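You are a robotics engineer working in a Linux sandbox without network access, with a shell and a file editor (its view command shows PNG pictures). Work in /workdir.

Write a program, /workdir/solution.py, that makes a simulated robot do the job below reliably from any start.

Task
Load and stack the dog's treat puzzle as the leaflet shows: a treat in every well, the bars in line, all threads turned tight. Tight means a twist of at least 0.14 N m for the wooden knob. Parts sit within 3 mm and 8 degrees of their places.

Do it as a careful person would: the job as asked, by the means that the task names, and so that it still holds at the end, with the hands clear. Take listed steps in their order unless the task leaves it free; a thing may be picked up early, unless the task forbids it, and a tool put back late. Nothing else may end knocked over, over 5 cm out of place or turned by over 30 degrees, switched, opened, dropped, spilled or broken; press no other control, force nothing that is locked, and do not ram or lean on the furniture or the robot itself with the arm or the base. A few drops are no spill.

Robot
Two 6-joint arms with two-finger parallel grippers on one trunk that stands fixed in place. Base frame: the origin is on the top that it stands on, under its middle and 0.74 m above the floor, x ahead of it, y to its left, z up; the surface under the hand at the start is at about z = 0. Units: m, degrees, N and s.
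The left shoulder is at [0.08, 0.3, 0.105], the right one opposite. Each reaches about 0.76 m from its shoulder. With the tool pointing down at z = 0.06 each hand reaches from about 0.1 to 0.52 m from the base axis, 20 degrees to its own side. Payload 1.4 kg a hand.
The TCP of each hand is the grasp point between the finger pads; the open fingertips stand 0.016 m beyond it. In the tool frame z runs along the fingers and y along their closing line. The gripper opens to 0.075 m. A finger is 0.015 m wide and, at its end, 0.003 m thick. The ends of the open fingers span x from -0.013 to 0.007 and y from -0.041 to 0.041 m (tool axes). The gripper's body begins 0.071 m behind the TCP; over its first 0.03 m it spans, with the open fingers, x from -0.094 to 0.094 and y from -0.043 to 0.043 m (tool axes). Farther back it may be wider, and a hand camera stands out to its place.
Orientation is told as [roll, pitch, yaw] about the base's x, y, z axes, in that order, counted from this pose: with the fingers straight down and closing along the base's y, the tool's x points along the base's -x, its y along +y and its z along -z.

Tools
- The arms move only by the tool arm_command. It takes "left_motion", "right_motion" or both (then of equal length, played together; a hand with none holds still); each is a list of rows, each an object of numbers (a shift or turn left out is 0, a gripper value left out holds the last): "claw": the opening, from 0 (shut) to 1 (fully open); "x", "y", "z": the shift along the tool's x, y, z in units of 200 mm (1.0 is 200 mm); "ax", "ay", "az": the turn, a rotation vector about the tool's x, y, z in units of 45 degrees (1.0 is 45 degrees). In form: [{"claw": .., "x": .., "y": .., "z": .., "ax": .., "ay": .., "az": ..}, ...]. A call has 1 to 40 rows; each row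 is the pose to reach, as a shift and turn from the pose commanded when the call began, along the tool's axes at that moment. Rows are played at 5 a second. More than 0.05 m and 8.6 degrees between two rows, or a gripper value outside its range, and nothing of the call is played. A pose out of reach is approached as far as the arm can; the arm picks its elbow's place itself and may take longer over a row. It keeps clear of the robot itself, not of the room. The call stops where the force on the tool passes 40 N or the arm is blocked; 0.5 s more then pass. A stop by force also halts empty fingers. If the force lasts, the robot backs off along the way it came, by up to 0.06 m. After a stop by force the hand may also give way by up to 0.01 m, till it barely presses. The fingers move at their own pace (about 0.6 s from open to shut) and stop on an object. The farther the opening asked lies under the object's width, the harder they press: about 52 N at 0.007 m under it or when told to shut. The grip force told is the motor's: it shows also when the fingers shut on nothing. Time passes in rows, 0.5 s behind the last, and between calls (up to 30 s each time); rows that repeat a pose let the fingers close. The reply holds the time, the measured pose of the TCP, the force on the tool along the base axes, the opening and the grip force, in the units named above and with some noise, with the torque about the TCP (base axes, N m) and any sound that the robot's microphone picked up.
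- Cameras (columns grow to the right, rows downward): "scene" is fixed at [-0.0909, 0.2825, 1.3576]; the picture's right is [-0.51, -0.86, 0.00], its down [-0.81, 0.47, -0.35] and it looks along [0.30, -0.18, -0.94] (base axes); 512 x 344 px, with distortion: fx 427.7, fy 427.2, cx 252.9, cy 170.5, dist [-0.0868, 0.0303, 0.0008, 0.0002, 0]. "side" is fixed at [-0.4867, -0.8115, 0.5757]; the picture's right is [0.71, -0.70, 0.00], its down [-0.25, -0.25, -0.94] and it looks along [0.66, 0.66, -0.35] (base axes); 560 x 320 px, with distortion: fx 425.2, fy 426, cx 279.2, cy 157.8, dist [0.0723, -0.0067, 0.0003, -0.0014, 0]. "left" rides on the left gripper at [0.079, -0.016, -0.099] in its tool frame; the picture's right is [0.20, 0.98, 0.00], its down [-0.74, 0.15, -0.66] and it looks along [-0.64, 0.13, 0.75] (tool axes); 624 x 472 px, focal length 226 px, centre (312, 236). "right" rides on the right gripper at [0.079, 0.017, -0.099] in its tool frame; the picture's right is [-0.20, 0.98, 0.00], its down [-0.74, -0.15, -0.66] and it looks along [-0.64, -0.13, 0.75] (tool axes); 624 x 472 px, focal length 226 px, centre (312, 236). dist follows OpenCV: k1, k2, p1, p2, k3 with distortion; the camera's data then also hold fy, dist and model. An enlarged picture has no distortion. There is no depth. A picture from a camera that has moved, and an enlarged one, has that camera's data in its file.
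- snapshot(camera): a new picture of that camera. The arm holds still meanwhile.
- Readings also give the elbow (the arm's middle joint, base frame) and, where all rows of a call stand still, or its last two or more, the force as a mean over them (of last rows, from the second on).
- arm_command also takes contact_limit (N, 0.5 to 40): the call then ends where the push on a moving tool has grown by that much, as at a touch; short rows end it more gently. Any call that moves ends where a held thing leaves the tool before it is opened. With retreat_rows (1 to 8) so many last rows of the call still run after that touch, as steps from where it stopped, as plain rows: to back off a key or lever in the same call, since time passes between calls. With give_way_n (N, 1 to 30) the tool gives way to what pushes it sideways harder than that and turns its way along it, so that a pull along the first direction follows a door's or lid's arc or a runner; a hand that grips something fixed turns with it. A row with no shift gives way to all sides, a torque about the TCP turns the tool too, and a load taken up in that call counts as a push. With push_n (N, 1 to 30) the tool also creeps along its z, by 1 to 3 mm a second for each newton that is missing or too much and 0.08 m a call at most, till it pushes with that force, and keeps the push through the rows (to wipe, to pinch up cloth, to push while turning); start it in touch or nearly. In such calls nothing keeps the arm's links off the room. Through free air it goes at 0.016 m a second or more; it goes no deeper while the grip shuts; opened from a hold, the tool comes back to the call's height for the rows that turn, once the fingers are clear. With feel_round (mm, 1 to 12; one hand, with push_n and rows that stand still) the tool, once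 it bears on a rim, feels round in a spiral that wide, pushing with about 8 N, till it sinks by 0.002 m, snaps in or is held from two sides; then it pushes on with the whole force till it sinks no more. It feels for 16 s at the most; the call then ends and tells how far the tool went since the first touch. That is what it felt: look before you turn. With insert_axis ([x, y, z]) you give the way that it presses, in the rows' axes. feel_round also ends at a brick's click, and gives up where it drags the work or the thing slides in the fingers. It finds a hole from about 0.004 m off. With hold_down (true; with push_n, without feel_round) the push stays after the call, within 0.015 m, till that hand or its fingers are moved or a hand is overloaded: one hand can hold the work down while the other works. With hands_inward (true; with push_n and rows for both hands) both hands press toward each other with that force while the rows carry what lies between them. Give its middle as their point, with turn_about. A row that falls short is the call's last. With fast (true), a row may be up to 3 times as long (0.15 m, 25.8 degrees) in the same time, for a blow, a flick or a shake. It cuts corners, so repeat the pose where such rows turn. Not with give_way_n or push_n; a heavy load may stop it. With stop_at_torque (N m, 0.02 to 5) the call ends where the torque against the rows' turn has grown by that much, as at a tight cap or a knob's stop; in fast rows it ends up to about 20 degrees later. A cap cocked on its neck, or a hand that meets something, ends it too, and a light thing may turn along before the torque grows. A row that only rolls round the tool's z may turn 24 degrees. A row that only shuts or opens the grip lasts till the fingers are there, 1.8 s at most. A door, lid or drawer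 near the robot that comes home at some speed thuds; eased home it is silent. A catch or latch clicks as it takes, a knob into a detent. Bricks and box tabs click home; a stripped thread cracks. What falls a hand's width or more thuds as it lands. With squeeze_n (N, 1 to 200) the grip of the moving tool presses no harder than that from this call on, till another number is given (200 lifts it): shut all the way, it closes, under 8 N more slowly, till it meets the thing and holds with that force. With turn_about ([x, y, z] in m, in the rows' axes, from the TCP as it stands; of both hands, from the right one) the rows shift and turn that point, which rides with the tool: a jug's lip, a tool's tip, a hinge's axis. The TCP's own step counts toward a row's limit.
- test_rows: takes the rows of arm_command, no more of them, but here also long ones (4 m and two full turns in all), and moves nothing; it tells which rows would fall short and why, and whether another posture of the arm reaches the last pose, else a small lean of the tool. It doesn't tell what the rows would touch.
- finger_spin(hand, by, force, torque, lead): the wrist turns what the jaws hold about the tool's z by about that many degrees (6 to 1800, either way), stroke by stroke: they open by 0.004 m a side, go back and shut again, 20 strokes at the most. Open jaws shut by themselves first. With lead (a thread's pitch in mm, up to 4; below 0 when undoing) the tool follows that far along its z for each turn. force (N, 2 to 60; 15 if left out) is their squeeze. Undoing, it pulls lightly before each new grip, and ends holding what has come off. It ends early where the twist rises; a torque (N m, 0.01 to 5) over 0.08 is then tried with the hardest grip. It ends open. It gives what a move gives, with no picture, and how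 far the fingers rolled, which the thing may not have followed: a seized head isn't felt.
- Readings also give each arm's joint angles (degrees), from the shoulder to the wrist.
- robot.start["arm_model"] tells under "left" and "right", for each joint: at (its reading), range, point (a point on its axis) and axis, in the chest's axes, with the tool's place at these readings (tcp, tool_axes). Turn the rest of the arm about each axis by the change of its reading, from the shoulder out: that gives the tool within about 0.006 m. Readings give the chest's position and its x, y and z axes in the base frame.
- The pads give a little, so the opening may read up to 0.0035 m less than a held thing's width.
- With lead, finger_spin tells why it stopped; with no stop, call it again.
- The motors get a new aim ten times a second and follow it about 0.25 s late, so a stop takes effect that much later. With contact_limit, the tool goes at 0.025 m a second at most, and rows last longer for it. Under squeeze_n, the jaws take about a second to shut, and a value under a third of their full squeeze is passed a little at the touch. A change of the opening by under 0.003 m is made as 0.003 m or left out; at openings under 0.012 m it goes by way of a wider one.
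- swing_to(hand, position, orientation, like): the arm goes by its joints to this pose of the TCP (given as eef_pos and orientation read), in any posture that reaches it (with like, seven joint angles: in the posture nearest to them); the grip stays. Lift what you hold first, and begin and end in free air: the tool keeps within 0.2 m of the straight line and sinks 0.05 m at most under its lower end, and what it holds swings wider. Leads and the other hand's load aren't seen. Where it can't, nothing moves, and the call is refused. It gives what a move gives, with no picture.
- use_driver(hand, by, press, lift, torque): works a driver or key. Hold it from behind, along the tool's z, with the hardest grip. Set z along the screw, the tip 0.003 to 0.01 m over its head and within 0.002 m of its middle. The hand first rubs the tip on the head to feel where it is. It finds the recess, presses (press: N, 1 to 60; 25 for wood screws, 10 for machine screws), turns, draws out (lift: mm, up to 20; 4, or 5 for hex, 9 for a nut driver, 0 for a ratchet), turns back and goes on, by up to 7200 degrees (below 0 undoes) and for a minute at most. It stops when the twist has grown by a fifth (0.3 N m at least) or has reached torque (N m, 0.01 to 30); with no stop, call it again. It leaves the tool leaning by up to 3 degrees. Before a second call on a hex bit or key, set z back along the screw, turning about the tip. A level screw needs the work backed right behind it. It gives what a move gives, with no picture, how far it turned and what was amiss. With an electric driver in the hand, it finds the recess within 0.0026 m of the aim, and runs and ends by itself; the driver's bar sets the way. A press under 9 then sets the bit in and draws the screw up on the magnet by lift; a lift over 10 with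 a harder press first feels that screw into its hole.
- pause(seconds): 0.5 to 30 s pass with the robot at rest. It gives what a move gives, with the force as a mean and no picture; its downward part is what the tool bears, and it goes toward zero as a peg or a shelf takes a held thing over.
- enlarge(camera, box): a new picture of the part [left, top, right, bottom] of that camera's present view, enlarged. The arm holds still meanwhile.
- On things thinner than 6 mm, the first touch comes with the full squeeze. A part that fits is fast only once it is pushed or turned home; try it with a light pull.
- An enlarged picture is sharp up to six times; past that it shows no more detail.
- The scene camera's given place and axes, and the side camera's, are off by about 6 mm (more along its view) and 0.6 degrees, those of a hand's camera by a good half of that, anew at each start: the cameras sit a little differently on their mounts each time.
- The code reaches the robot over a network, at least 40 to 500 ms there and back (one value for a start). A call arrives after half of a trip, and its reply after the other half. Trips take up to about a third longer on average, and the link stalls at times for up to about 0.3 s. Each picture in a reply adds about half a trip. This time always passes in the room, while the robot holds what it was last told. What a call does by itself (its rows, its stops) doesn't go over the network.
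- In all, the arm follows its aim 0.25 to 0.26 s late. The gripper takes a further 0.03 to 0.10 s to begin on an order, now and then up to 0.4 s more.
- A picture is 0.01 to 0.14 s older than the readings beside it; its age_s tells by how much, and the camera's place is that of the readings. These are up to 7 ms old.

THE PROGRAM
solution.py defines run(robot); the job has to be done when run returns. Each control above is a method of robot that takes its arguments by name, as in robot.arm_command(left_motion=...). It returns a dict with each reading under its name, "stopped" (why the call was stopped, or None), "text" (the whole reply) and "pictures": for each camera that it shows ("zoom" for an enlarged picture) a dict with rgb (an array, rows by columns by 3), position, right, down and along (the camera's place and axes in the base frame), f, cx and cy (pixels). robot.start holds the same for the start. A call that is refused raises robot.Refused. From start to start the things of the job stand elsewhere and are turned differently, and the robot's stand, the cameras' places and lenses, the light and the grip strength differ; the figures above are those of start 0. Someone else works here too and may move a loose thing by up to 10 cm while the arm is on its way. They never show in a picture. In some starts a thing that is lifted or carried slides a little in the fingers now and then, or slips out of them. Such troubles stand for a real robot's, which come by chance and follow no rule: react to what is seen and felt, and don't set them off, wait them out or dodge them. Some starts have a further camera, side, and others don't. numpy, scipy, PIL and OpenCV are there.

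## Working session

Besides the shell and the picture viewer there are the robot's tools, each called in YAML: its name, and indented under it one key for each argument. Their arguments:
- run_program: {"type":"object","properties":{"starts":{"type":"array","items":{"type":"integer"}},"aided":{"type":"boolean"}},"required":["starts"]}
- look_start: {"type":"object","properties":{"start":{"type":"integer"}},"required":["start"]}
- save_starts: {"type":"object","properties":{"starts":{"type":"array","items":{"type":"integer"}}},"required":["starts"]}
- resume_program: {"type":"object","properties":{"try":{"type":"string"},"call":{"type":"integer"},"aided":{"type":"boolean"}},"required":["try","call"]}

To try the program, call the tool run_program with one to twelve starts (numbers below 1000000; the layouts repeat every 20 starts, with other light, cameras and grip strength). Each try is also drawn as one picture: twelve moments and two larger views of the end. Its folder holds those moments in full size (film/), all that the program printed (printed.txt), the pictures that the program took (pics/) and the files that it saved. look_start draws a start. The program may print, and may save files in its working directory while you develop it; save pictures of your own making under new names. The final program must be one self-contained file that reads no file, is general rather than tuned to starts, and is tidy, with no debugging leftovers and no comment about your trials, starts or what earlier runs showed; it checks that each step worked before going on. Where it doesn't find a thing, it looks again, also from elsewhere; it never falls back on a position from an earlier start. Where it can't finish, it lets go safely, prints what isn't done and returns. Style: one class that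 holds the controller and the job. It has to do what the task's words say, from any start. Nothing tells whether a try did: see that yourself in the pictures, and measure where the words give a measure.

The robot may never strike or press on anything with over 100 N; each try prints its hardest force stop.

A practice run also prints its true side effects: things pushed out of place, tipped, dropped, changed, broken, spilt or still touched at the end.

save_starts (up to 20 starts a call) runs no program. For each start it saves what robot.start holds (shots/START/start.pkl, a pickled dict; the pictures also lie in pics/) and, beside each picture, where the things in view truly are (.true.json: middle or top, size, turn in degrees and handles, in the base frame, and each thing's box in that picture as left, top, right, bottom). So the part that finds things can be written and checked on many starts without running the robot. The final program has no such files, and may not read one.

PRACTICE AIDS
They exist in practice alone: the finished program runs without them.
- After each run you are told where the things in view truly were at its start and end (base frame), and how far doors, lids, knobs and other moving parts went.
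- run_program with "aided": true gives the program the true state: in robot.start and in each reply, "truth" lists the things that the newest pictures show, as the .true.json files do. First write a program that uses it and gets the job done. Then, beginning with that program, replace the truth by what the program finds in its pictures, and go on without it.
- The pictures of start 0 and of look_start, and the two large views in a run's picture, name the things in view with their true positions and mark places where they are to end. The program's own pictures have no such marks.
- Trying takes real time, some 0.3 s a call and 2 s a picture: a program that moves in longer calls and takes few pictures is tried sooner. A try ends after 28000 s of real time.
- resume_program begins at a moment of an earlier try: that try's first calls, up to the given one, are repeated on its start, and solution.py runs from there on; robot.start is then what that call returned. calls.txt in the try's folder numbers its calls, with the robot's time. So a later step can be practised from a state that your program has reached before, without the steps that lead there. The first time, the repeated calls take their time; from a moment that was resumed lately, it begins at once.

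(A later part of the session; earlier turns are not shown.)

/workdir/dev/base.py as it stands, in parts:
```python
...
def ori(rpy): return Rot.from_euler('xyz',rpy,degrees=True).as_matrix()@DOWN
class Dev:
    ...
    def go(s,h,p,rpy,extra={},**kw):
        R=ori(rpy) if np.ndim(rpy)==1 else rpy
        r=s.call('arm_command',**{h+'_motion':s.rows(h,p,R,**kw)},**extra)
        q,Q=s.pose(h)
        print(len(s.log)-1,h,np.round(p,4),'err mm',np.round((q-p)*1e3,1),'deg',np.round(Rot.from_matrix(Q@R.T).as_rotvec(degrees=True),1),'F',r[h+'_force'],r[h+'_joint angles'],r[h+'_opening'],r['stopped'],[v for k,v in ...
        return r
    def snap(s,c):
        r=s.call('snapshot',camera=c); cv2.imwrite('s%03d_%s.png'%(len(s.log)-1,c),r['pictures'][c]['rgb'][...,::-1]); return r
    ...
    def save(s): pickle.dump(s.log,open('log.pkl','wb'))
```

View /workdir/view/a.png

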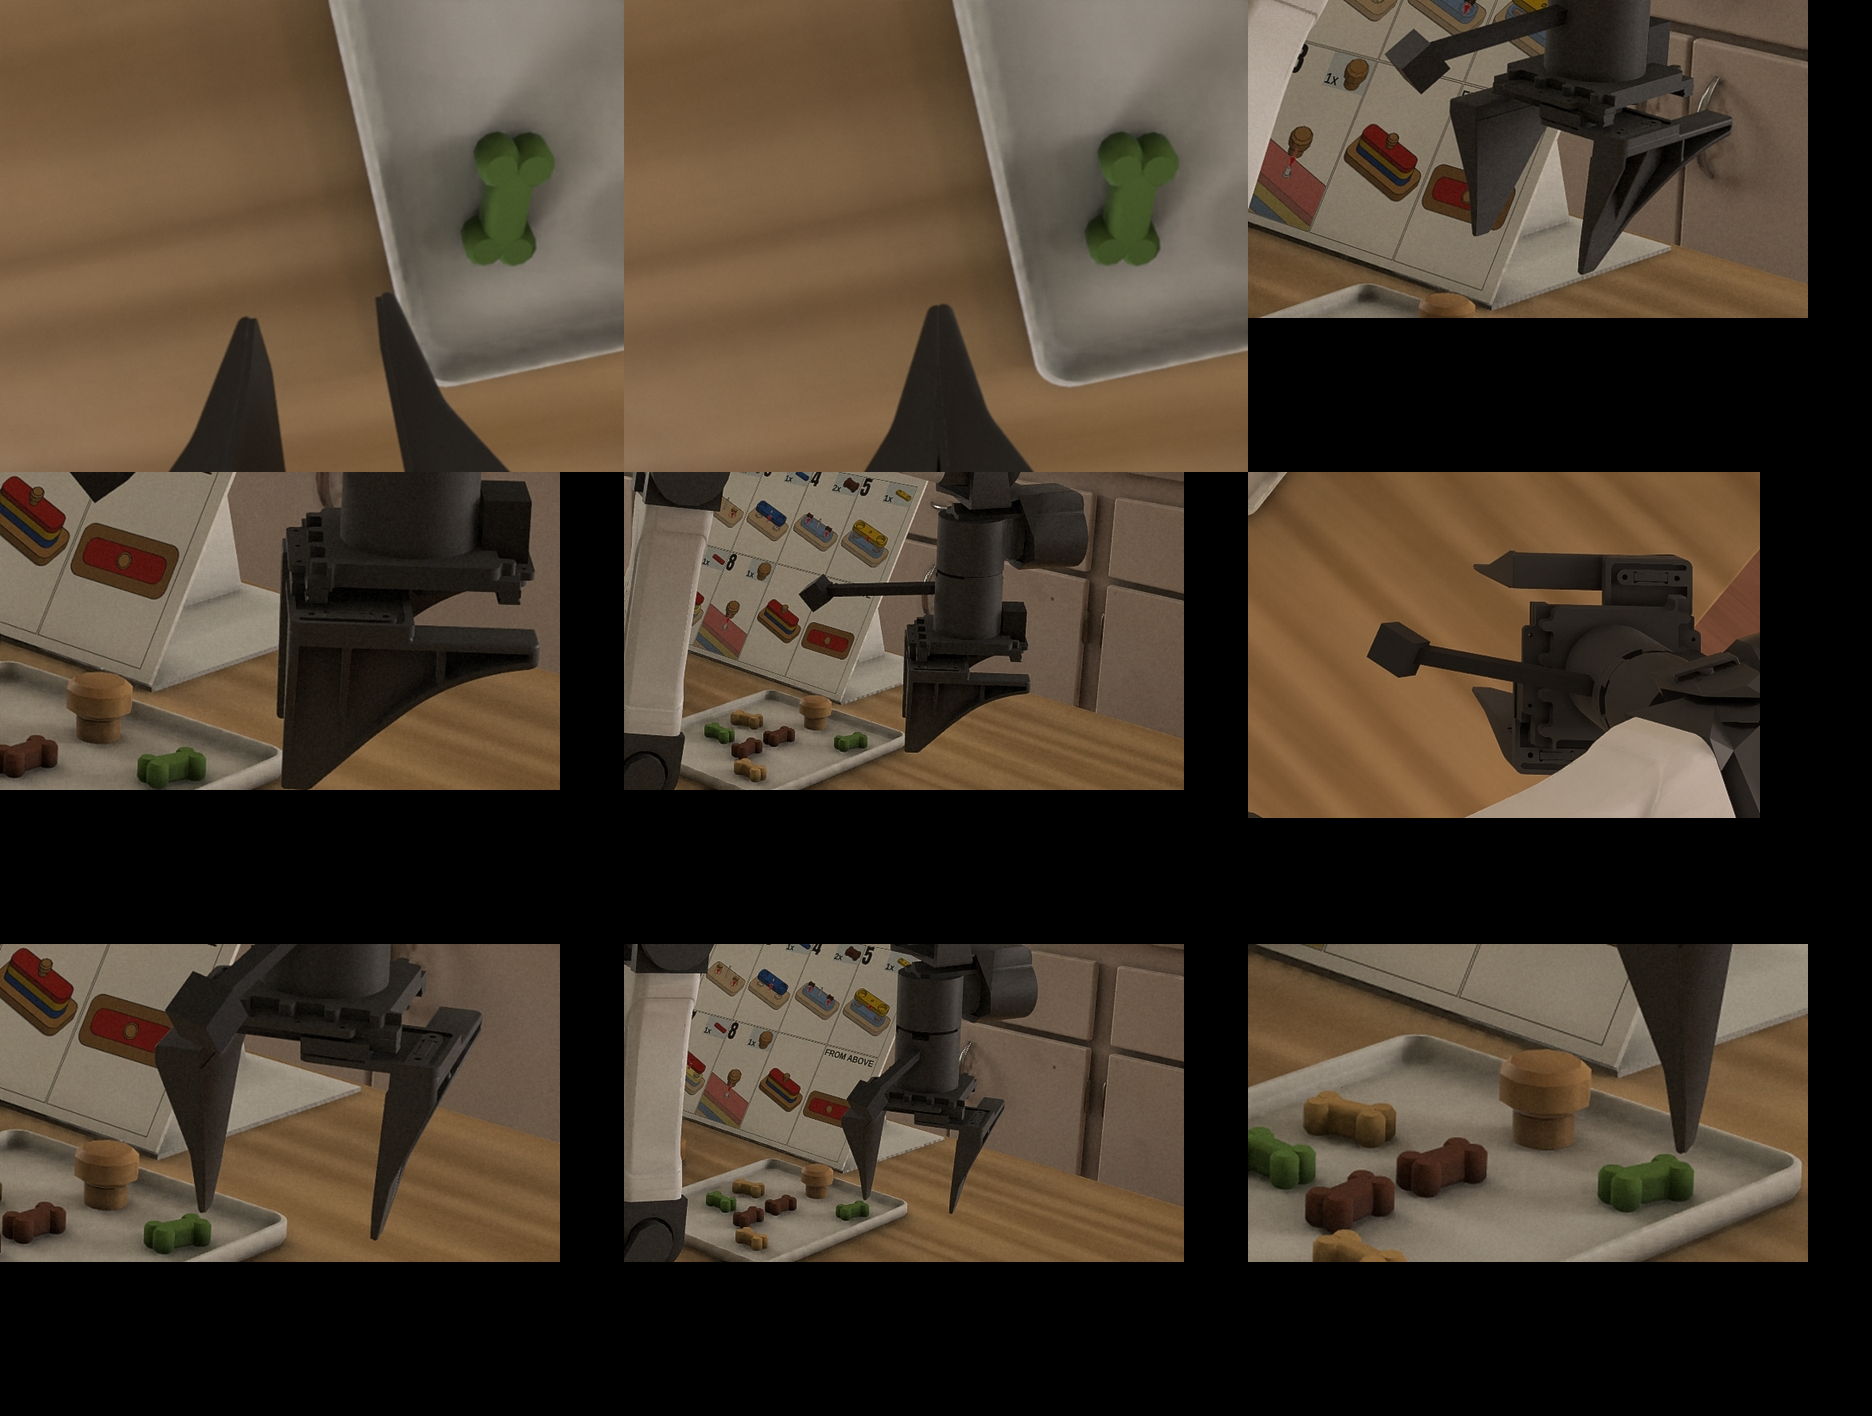

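View /workdir/view/b.png

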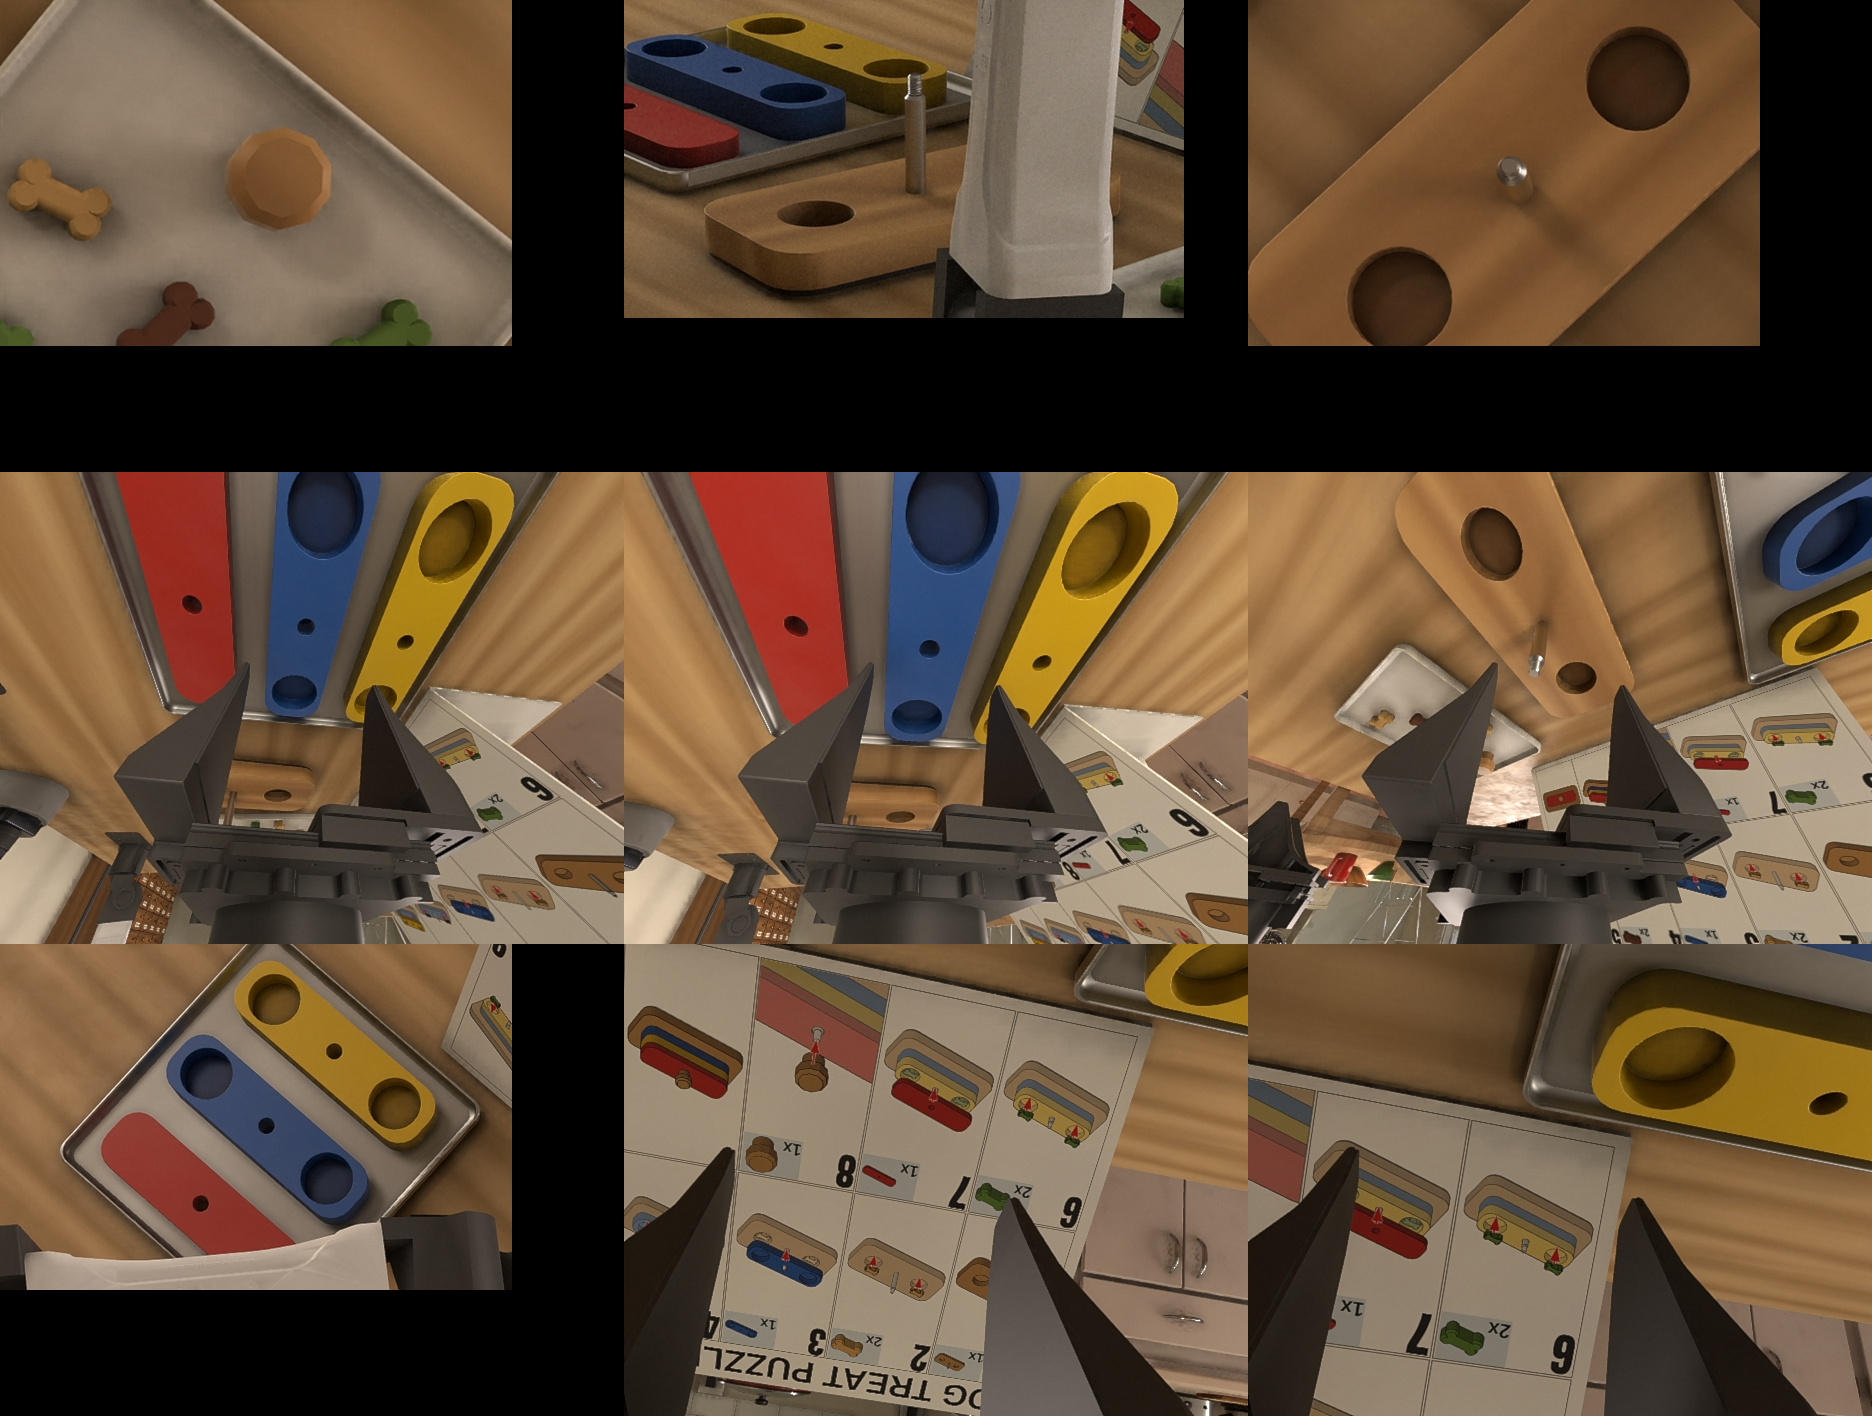

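```bash
cd /workdir && cat > dev/meas.py <<'EOF'
import numpy as np, cv2, pickle, glob, sys
from scipy.spatial.transform import Rotation as Rot
from scipy.optimize import least_squares
np.set_printoptions(suppress=True,linewidth=200,precision=2)
from base import ori
from kin import Kin
class Pic:
    def __init__(s,p,rgb):
        s.rgb=rgb; s.C=np.array(p['position']); s.R=Rot.from_matrix(np.array([p['right'],p['down'],p['along']]).T).as_matrix()
        s.f=p['f']; s.c=np.array([p['cx'],p['cy']])-.5
        s.L=cv2.GaussianBlur(np.log(rgb.astype(np.float32)+12),(0,0),0.7)
    def proj(s,X,d=np.zeros(6)):
        Y=(X-s.C-d[:3])@(Rot.from_rotvec(d[3:]).as_matrix()@s.R)
        return s.c+s.f*Y[:,:2]/Y[:,2:]
    def plane(s,c,yaw,z,half,res=0.00025,d=np.zeros(6)):
        xs=np.arange(-half[0],half[0],res); ys=np.arange(-half[1],half[1],res)
        g=np.stack(np.meshgrid(xs,-ys),-1).reshape(-1,2)
        X=place(np.c_[g,np.full(len(g),z)],c,yaw)
        uv=s.proj(X,d).reshape(len(ys),len(xs),2).astype(np.float32)
        return cv2.remap(s.rgb,uv,None,cv2.INTER_CUBIC)
def load(run,i):
    D=glob.glob(f'/workdir/runs/{run:03d}_*')[0]
    log=pickle.load(open(D+'/log.pkl','rb'))
    p=list(log[i][2]['pictures'].values())[0]
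    pic=Pic(p,cv2.imread(glob.glob(D+f'/s{i:03d}_*')[0])[...,::-1].copy())
    pic.read=[l[2] for l in log[:i+1] if 'left_eef_pos' in l[2]][-1]; pic.start=log[0][2]
    return pic
def place(P,c,yaw):
    return P@Rot.from_euler('z',yaw,degrees=True).as_matrix().T+np.r_[c,0][:3]
def circle(x,y,z,r,n=40):
    a=np.arange(n)*2*np.pi/n
    return np.c_[x+r*np.cos(a),y+r*np.sin(a),np.full(n,z),-np.sin(a),np.cos(a),0*a]
def rrect(a,b,r,z,n=(24,6,6)):
    o=[]
    for s in(1,-1):
        for t in np.linspace(-1,1,n[0]): o.append([t*(a-r),s*b,z,-s,0,0])
        for t in np.linspace(-1,1,n[1]): o.append([s*a,t*(b-r),z,0,s,0])
    for k in range(4):
        for t in (np.arange(n[2])+.5)/n[2]:
            w=(k+t)*np.pi/2; c,sn=np.cos(w),np.sin(w)
            o.append([np.sign(c)*(a-r)+r*c,np.sign(sn)*(b-r)+r*sn,z,-sn,c,0])
    return np.array(o)
def placeE(E,c,yaw): return np.c_[place(E[:,:3],c,yaw),place(E[:,3:6],[0,0],yaw)]
def search(pic,E,d,rng):
    u=pic.proj(E[:,:3],d); t=pic.proj(E[:,:3]+1e-4*E[:,3:6],d)-u; t/=np.linalg.norm(t,axis=1)[:,None]
    n=np.c_[t[:,1],-t[:,0]]; s=np.arange(-rng-1,rng+1.01,.25)
    S=cv2.remap(pic.L,(u[:,None]+s[None,:,None]*n[:,None]).astype(np.float32),None,cv2.INTER_CUBIC,borderMode=cv2.BORDER_REPLICATE)
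    g=np.linalg.norm(S[:,4:]-S[:,:-4],axis=2); s=s[2:-2]
    k=np.argmax(g*np.exp(-.5*(s/rng/1.5)**2),1); H,W=pic.L.shape[:2]
    ok=(g[np.arange(len(k)),k]>0.03)&(u[:,0]>3)&(u[:,0]<W-4)&(u[:,1]>3)&(u[:,1]<H-4)&(k>0)&(k<len(s)-1)
    return u+n*s[k][:,None],n,ok
def fit(pics,model,g0,d0=None,rngs=(14,10,6,4,3,2,2),free_from=3):
    d=np.zeros((len(pics),6)) if d0 is None else np.array(d0,float).reshape(-1,6); g=np.array(g0,float)
    for it,rng in enumerate(rngs):
        obs=[search(p,model(g,p,k),dd,rng) for k,(p,dd) in enumerate(zip(pics,d))]
        def res(x):
            gg=x[:len(g)] if it>=free_from else g
            return np.concatenate([(((p.proj(model(gg,p,k)[:,:3],dd)-o[0])*o[1]).sum(1))[o[2]] for k,(p,dd,o) in enumerate(zip(pics,x[len(g):].reshape(-1,6),obs))]+[(x[:len(g)]-g0)*10,x[len(g):]*5])
        r=least_squares(res,np.r_[g,d.ravel()],loss='cauchy',f_scale=rng/6,x_scale=1e-3)
        g=r.x[:len(g)]; d=r.x[len(g):].reshape(-1,6)
    return g,d,np.median(np.abs(r.fun))
def draw(pic,E,d,sc=2):
    im=cv2.resize(pic.rgb[...,::-1],None,fx=sc,fy=sc,interpolation=cv2.INTER_CUBIC)
    for u in pic.proj(E[:,:3],d): cv2.circle(im,tuple(int(v) for v in ((u+.5)*sc-.5)*16),16,(255,255,0),-1,cv2.LINE_AA,4)
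    return im
def tile(ims,cols):
    h=max(i.shape[0] for i in ims);w=max(i.shape[1] for i in ims)
    W=np.zeros((h*((len(ims)+cols-1)//cols),w*min(cols,len(ims)),3),np.uint8)
    for k,i in enumerate(ims): W[(k//cols)*h:(k//cols)*h+i.shape[0],(k%cols)*w:(k%cols)*w+i.shape[1]]=i
    return W
EOF
cd dev; cat > m1.py <<'EOF'
from meas import *
def bars(g,p,k):
    rc,wx,wr,hr,hr2=g
    b=np.r_[rrect(.1,.028,rc,.026,(24,3,6)),circle(wx,0,.026,wr),circle(-wx,0,.026,wr),circle(0,0,.026,hr,16)]
    r=np.r_[rrect(.1,.028,rc,.018,(24,3,6)),circle(0,0,.018,hr2,16)]
    return np.r_[placeE(b,[.38,.33],-90),placeE(b,[.465,.33],-90),placeE(r,[.295,.33],-90)]
pics=[load(4,i) for i in (20,36,38,40,43)]
g,d,e=fit(pics,bars,[.02,.066,.022,.0065,.0065],rngs=(20,20,14,14,10,6,4,3,2,2),free_from=6)
print(g*1e3,e);print(np.c_[d[:,:3]*1e3,np.degrees(d[:,3:])])
ims=[draw(p,bars(g,p,0),dd,1) for p,dd in zip(pics,d)]
def base(g,p,k):
    rc,wx,wr=g
    z=.026
    return placeE(np.r_[rrect(.12,.055,rc,z),circle(wx,0,z,wr),circle(-wx,0,z,wr)],[.314,.055],174)
pics=[load(4,i) for i in (33,34,42)]
g,d,e=fit(pics,base,[.025,.066,.022],d0=[d[4],d[4],d[3]],rngs=(20,20,14,14,10,6,4,3,2,2),free_from=6)
print(g*1e3,e);print(np.c_[d[:,:3]*1e3,np.degrees(d[:,3:])])
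ims+=[draw(p,base(g,p,0),dd,1) for p,dd in zip(pics,d)]
cv2.imwrite('../view/a.png',tile(ims,3))
EOF
time python3 m1.py
```

```text
[20.83 68.06 21.89  6.6   6.71] 0.22402532192504473
[[ -5.32   2.85  -4.09  -1.31  -4.26  -1.6 ]
 [ -3.87  -4.03   0.8   -1.61  -4.52  -1.58]
 [ -3.71  -3.82   1.41  -1.51  -4.65  -1.75]
 [ -2.97  -1.53  -3.32  -1.41  -4.5   -2.07]
 [  3.95  -4.65 -11.78   0.56   0.22  -0.02]]
[25.66 68.03 21.87] 0.19016648565527652
[[ 3.22 15.8  -9.36 -0.6   0.23 -0.43]
 [24.04 10.22 -8.52 -0.3   1.4  -0.31]
 [-4.56 -5.5  -8.44 -3.69 -2.49 -1.86]]
real	0m16.540s
user	0m24.568s
sys	0m0.276s
```

View /workdir/view/a.png

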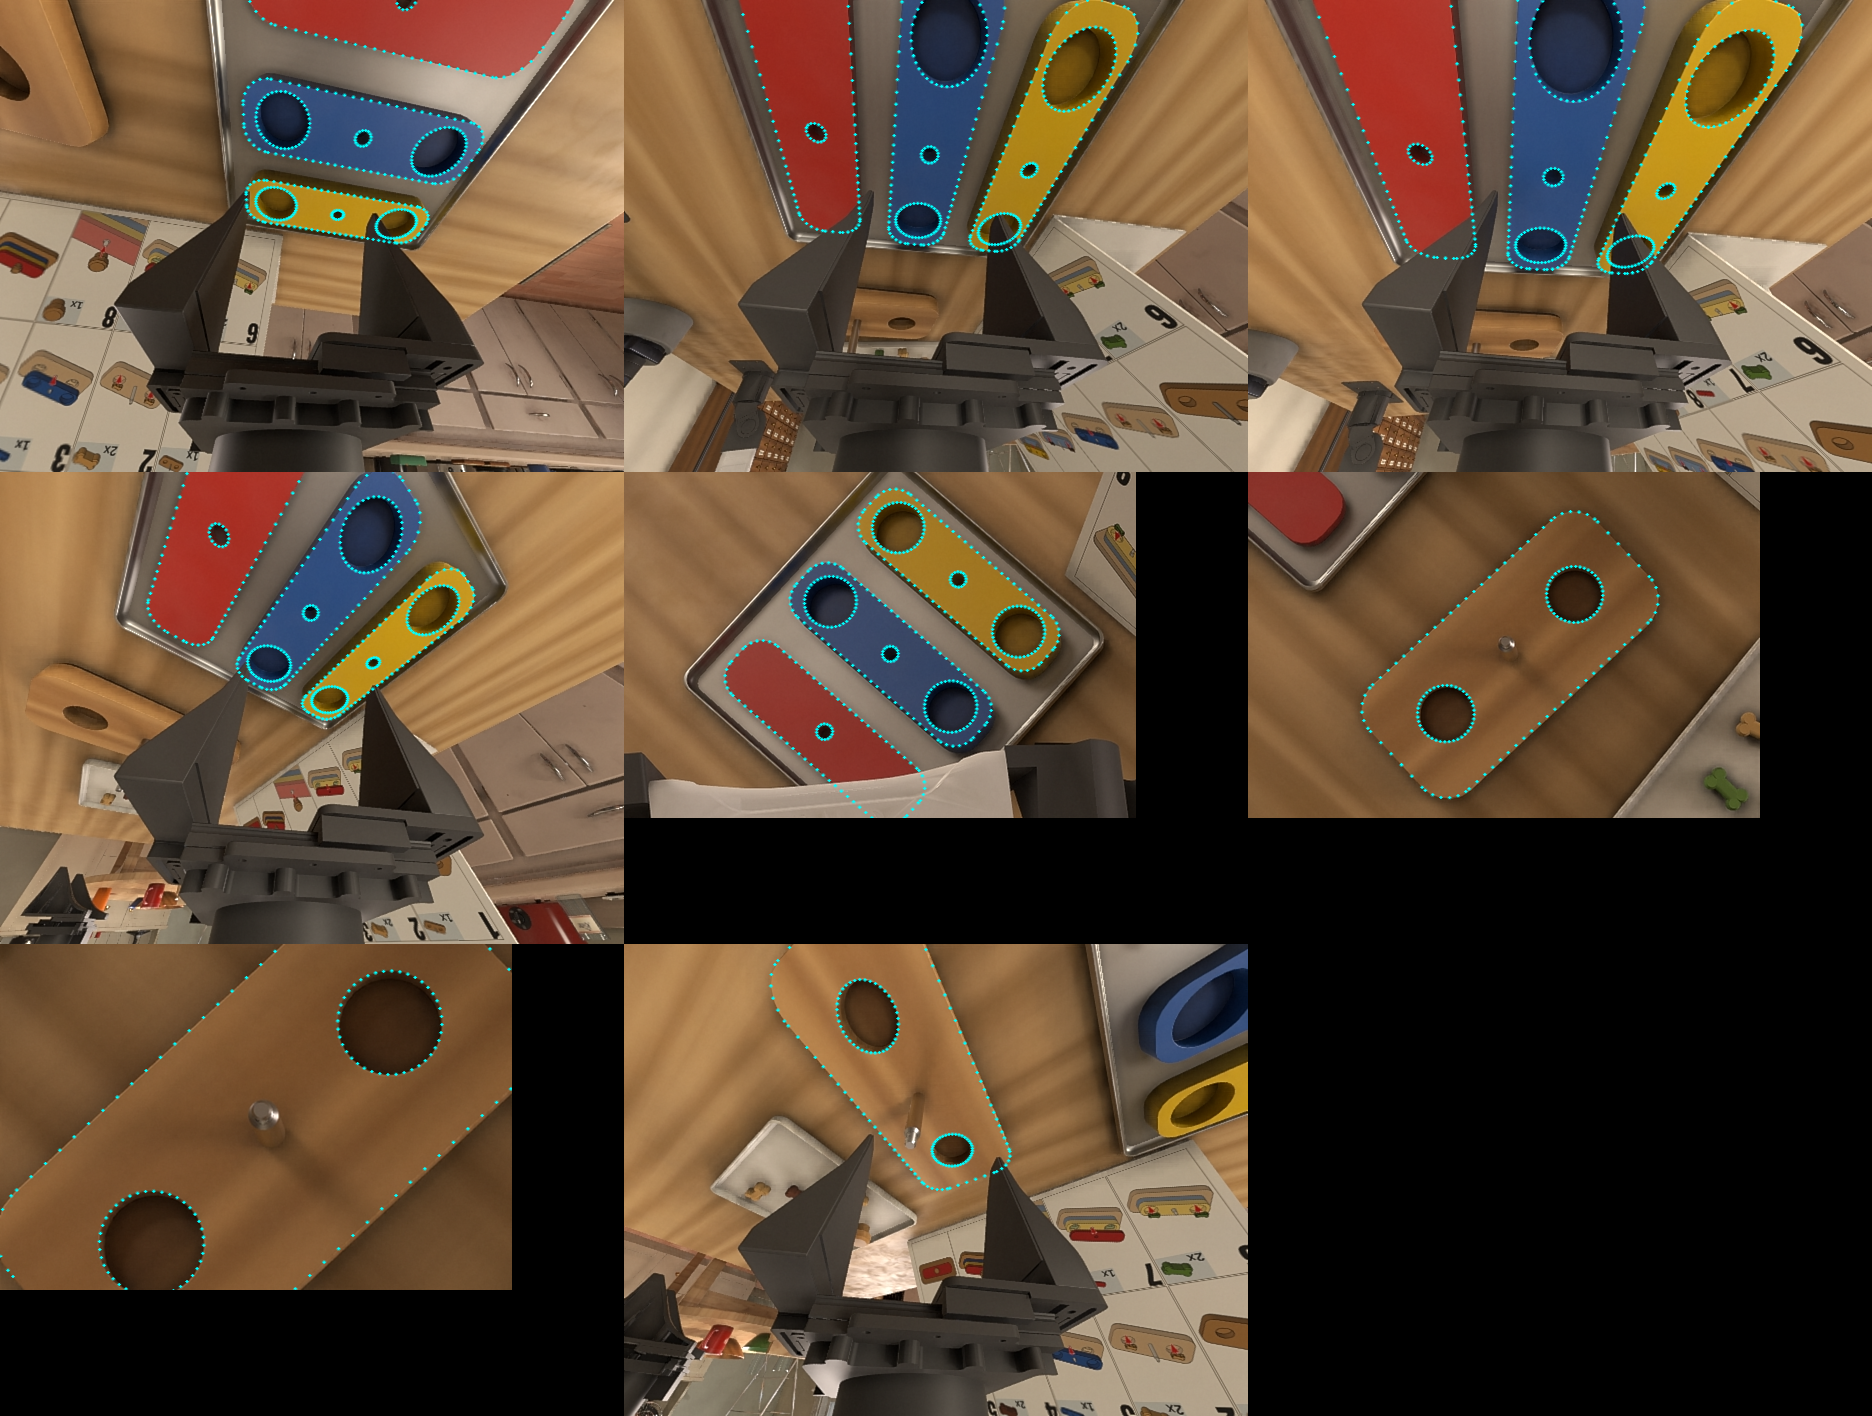

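```bash
cd /workdir/dev; cat > m2.py <<'EOF'
from meas import *
import json
from multiprocessing import Pool
def bars_at(x,y):
    rc,wx,wr,hr,hr2=.0205,.068,.022,.0066,.0066
    b=np.r_[rrect(.1,.028,rc,.026,(24,3,6)),circle(wx,0,.026,wr),circle(-wx,0,.026,wr),circle(0,0,.026,hr,16)]
    r=np.r_[rrect(.1,.028,rc,.018,(24,3,6)),circle(0,0,.018,hr2,16)]
    return np.r_[placeE(b,[x,y],-90),placeE(b,[x+.085,y],-90),placeE(r,[x-.085,y],-90)]
def tcp_err(p,d,h='left'):
    t=np.array(p.read[h+'_eef_pos']); return (p.C+d[:3]+Rot.from_rotvec(d[3:]).apply(t-p.C)-t)*1e3
for s in range(20):
    st=pickle.load(open(f'../shots/{s}/start.pkl','rb'))
    T={t['name']:t for t in json.load(open(f'../shots/{s}/pics/000_scene.true.json'))['things']}
    E=bars_at(*T['blue treat bar']['centre'][:2])
    p=Pic(st['pictures']['left'],st['pictures']['left']['rgb']); p.read=st
    best=min((fit([p],lambda g,p,k:E,[],d0=[0,0,0,0,np.radians(a),0],rngs=(20,14,14,10,6,4,3,2,2)) for a in (-3.5,0,3.5)),key=lambda r:r[2])
    d=best[1][0]
    print(s,d[:3]*1e3,np.degrees(d[3:]),'tcp',tcp_err(p,d),round(best[2],2),st['left_eef_pos'][2])
z=.026
E=placeE(np.r_[rrect(.12,.055,.025,z),circle(.068,0,z,.022),circle(-.068,0,z,.022)],[.314,.055],174)
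E=np.r_[E,bars_at(.38,.33)]
d=np.r_[np.array([-4.56,-5.5,-8.44])*1e-3,np.radians([-3.69,-2.49,-1.86])]
for i in [42,46,49,51,53,56,59,61,63,66,69,71,73,76,79,81,83,86,89,91,93,96,99,101,103]:
    p=load(4,i); g,dd,e=fit([p],lambda g,p,k:E,[],d0=d,rngs=(6,4,3,2,2)); d=dd[0]
    print(i,p.read['left_joint angles'],d[:3]*1e3,np.degrees(d[3:]),tcp_err(p,d),round(e,2))
EOF
export OMP_NUM_THREADS=1 OPENBLAS_NUM_THREADS=1; time python3 m2.py
```

```text
0 [0.42 4.03 5.79] [ 0.17  0.95 -2.96] tcp [-0.51  0.24  4.53] 0.24 0.1209
1 [4.68 3.18 0.17] [-1.84  0.57 -1.88] tcp [ 4.09 -2.61 -1.  ] 0.26 0.1271
2 [ 7.74  2.12 -0.72] [-0.41 -0.1  -0.22] tcp [ 7.96  1.12 -0.7 ] 0.24 0.12
3 [-1.13  0.9  -7.76] [-1.17 -2.77 -0.85] tcp [ 3.86 -2.31 -4.19] 0.28 0.1214
4 [-5.45 -4.07 -6.53] [ 1.12 -3.91  1.09] tcp [ 0.88 -0.63 -0.7 ] 0.01 0.1219
5 [ 5.59  1.81 12.48] [-0.77  2.74  0.54] tcp [0.62 1.18 8.59] 0.28 0.1207
6 [-0.04 -6.9  -3.09] [ 0.76 -2.08  2.37] tcp [ 2.78 -2.29  0.03] 0.24 0.1217
7 [ 1.81 -1.64 -2.16] [-1.05 -2.39 -0.45] tcp [ 6.03 -4.08  0.95] 0.3 0.1207
8 [ 9.94 -4.45 11.29] [-1.19  4.19  3.21] tcp [ 1.58 -2.32  5.43] 0.24 0.1094
9 [ 9.28 -2.99  7.89] [ 1.05  4.01 -1.37] tcp [ 2.55 -2.95  2.84] 0.24 0.11
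10 [-0.71 -2.99 -3.23] [ 0.76 -2.7  -0.15] tcp [ 3.91 -1.92  0.81] 0.02 0.1224
11 [-0.94 -0.17 -2.72] [ 0.67 -2.41  0.47] tcp [3.03 1.63 0.85] 0.26 0.1205
12 [ 4.74 -1.21  8.62] [-0.25  3.59  0.85] tcp [-1.86 -0.51  3.75] 0.23 0.1127
13 [-8.84  3.9  -3.28] [-1.28 -3.64 -1.01] tcp [-2.35  0.29  1.54] 0.24 0.1221
14 [-0.89 -7.5  -0.63] [-0.33 -0.4   2.19] tcp [-0.83 -5.06 -0.18] 0.24 0.1205
15 [ 3.24 -5.84  7.13] [ 1.33  1.01 -1.04] tcp [ 1.78 -4.95  6.13] 0.26 0.1204
16 [-3.05 -3.83 -0.34] [ 0.3  -1.03  1.69] tcp [-1.78 -0.96  1.18] 0.26 0.121
17 [-7.8   1.08 -6.35] [-1.36 -4.83  0.78] tcp [ 0.02 -0.03  0.36] 0.24 0.1273
18 [-5.57  2.76 -4.06] [-1.37 -4.29 -1.71] tcp [ 2.02 -2.03  1.88] 0.24 0.1269
19 [4.52 3.29 7.84] [-0.18  4.86 -1.34] tcp [-3.82  1.21  1.4 ] 0.24 0.1068
42 [39.7, 24.6, 0.0, 72.8, 82.5, 89.9, -5.5] [-5.43 -6.94 -7.3 ] [-3.26 -2.57 -1.6 ] [ -2.53 -14.29  -1.41] 0.25
46 [39.8, 25.2, 0.0, 72.0, 82.6, 89.9, -5.5] [-5.44 -6.89 -7.13] [-3.21 -2.55 -1.57] [ -2.55 -14.13  -1.28] 0.24
49 [39.6, 25.7, 0.0, 71.4, 82.7, 89.9, -5.5] [-6.06 -7.49 -7.47] [-3.21 -2.57 -1.71] [ -3.24 -14.91  -1.6 ] 0.25
51 [39.5, 26.3, 0.0, 70.6, 83.0, 89.9, -5.5] [-6.29 -7.88 -7.28] [-3.19 -2.58 -1.78] [ -3.52 -15.35  -1.41] 0.25
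53 [39.3, 27.1, 0.0, 69.4, 83.3, 89.9, -5.7] [-6.38 -7.84 -7.22] [-3.22 -2.59 -1.77] [ -3.6  -15.33  -1.32] 0.25
56 [39.3, 27.1, 0.0, 69.5, 83.3, 89.9, -5.7] [-6.04 -7.42 -7.24] [-3.2  -2.56 -1.67] [ -3.21 -14.77  -1.41] 0.25
59 [39.3, 27.0, 0.0, 69.6, 83.2, 89.9, -5.7] [-5.7  -8.07 -6.6 ] [-3.25 -2.64 -1.73] [ -2.82 -15.56  -0.59] 0.25
61 [39.5, 26.9, 0.0, 70.4, 83.1, 89.9, -5.7] [-5.16 -7.27 -7.34] [-3.13 -2.5  -1.54] [ -2.27 -14.38  -1.69] 0.26
63 [39.7, 26.6, 0.0, 71.4, 82.9, 89.9, -5.4] [-5.3  -7.05 -7.68] [-3.13 -2.56 -1.51] [ -2.23 -14.14  -2.02] 0.25
66 [39.6, 26.2, 0.0, 71.9, 82.9, 89.9, -5.5] [-5.28 -6.93 -7.36] [-3.2  -2.54 -1.5 ] [ -2.24 -14.12  -1.66] 0.25
69 [39.5, 25.7, 0.0, 72.7, 82.5, 89.9, -5.5] [-5.91 -7.48 -7.51] [-3.15 -2.54 -1.6 ] [ -2.96 -14.71  -1.85] 0.25
71 [39.4, 25.3, 0.0, 73.1, 82.5, 89.9, -5.5] [-6.16 -8.26 -7.19] [-3.11 -2.51 -1.72] [ -3.37 -15.57  -1.59] 0.25
73 [39.1, 25.0, 0.0, 73.6, 82.3, 89.9, -5.8] [-6.15 -8.19 -7.08] [-3.15 -2.5  -1.78] [ -3.43 -15.65  -1.45] 0.25
76 [39.1, 25.0, 0.0, 73.6, 82.3, 89.9, -5.8] [-6.14 -8.03 -7.05] [-3.18 -2.51 -1.78] [ -3.41 -15.52  -1.39] 0.25
79 [39.2, 25.0, 0.0, 73.6, 82.3, 89.9, -5.8] [-5.86 -7.61 -7.16] [-3.18 -2.52 -1.71] [ -3.05 -15.03  -1.49] 0.24
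81 [39.4, 25.0, 0.0, 73.6, 82.3, 89.9, -5.8] [-5.69 -6.98 -7.32] [-3.17 -2.54 -1.59] [ -2.73 -14.23  -1.64] 0.25
83 [39.6, 25.1, 0.0, 72.3, 82.5, 89.9, -5.5] [-5.23 -6.63 -7.25] [-3.23 -2.6  -1.51] [ -2.19 -13.83  -1.34] 0.24
86 [39.6, 25.1, 0.0, 72.1, 82.7, 89.9, -5.5] [-5.21 -6.79 -7.15] [-3.19 -2.57 -1.51] [ -2.23 -13.93  -1.31] 0.25
89 [39.8, 25.2, 0.0, 71.3, 83.3, 89.9, -5.4] [-5.73 -7.19 -7.02] [-3.18 -2.58 -1.55] [ -2.79 -14.33  -1.19] 0.24
91 [39.7, 25.3, 0.0, 70.9, 83.7, 89.9, -5.4] [-5.46 -7.39 -7.28] [-3.21 -2.55 -1.56] [ -2.55 -14.62  -1.44] 0.24
93 [39.8, 25.4, 0.0, 69.8, 84.6, 89.9, -5.3] [-5.49 -7.26 -7.27] [-3.17 -2.56 -1.53] [ -2.54 -14.39  -1.46] 0.25
96 [39.8, 25.4, 0.0, 69.9, 84.5, 89.9, -5.3] [-5.48 -7.29 -7.16] [-3.16 -2.52 -1.53] [ -2.6  -14.4   -1.41] 0.25
99 [39.8, 25.3, 0.0, 69.9, 84.4, 89.9, -5.3] [-5.5  -7.33 -7.04] [-3.16 -2.51 -1.54] [ -2.66 -14.44  -1.3 ] 0.25
101 [39.8, 25.3, 0.0, 70.2, 84.2, 89.9, -5.3] [-5.36 -7.45 -7.11] [-3.13 -2.5  -1.52] [ -2.52 -14.51  -1.39] 0.25
103 [39.9, 25.3, 0.0, 71.4, 83.1, 89.9, -5.3] [-5.12 -7.43 -7.13] [-3.13 -2.51 -1.52] [ -2.25 -14.48  -1.39] 0.25
real	0m6.397s
user	0m6.039s
sys	0m0.180s
```

```bash
cd /workdir && cat > dev/e3.py <<'EOF'
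def run(robot):
    d=Dev(robot)
    T={t['name']:t for t in robot.start['truth']}
    b=np.array(T['treat puzzle base']['centre']); bar=np.array(T['blue treat bar']['centre'])
    rng=np.random.default_rng(1)
    def orient(h,p,yaw,lean):
        r=np.r_[p[:2]-[0.06,0.3 if h=='left' else -0.3],0]; r/=np.linalg.norm(r)
        return Rot.from_rotvec(np.cross(r,[0,0,1])*lean,degrees=True).as_matrix()@ori([0,0,yaw])
    def feasible(h,p,R):
        p0,R0=d.cmd[h]; w=Rot.from_matrix(R0.T@R).as_rotvec()
        if np.linalg.norm(w)>1.7: return False
        for t in np.linspace(0.1,1,10):
            q=p0+(p-p0)*t
            if np.linalg.norm(q[:2]-b[:2])<0.12 and q[2]<0.135: return False
            if not d.ok(h,q,R0@Rot.from_rotvec(w*t).as_matrix()): return False
        return True
    for h,n in (('left',40),('right',14)):
        k=0
        for _ in range(3000):
            p=np.array([rng.uniform(.2,.42),rng.uniform(0,.45) if h=='left' else rng.uniform(-.25,0.05),rng.uniform(.07,.17)])
            R=orient(h,p,rng.uniform(-130,130),rng.uniform(-5,25))
            cam=p+R@[.079,0,-.099]; ax=R@[-.5,0,.86]
            tg=[bar,b] if h=='left' else [b]
            if max((t*[1,1,0]-cam)@ax/np.linalg.norm(t*[1,1,0]-cam) for t in tg)<0.92: continue
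            if not feasible(h,p,R): continue
            d.go(h,p,R,hold=1); d.snap(h); k+=1
            if k==n: break
        p=np.array([.25,.4 if h=='left' else -.4,.16])
        d.go(h,p,orient(h,p,0,20))
    d.save()
EOF
cat dev/base.py dev/kin.py dev/e3.py > solution.py
```

```text
(no output)
```

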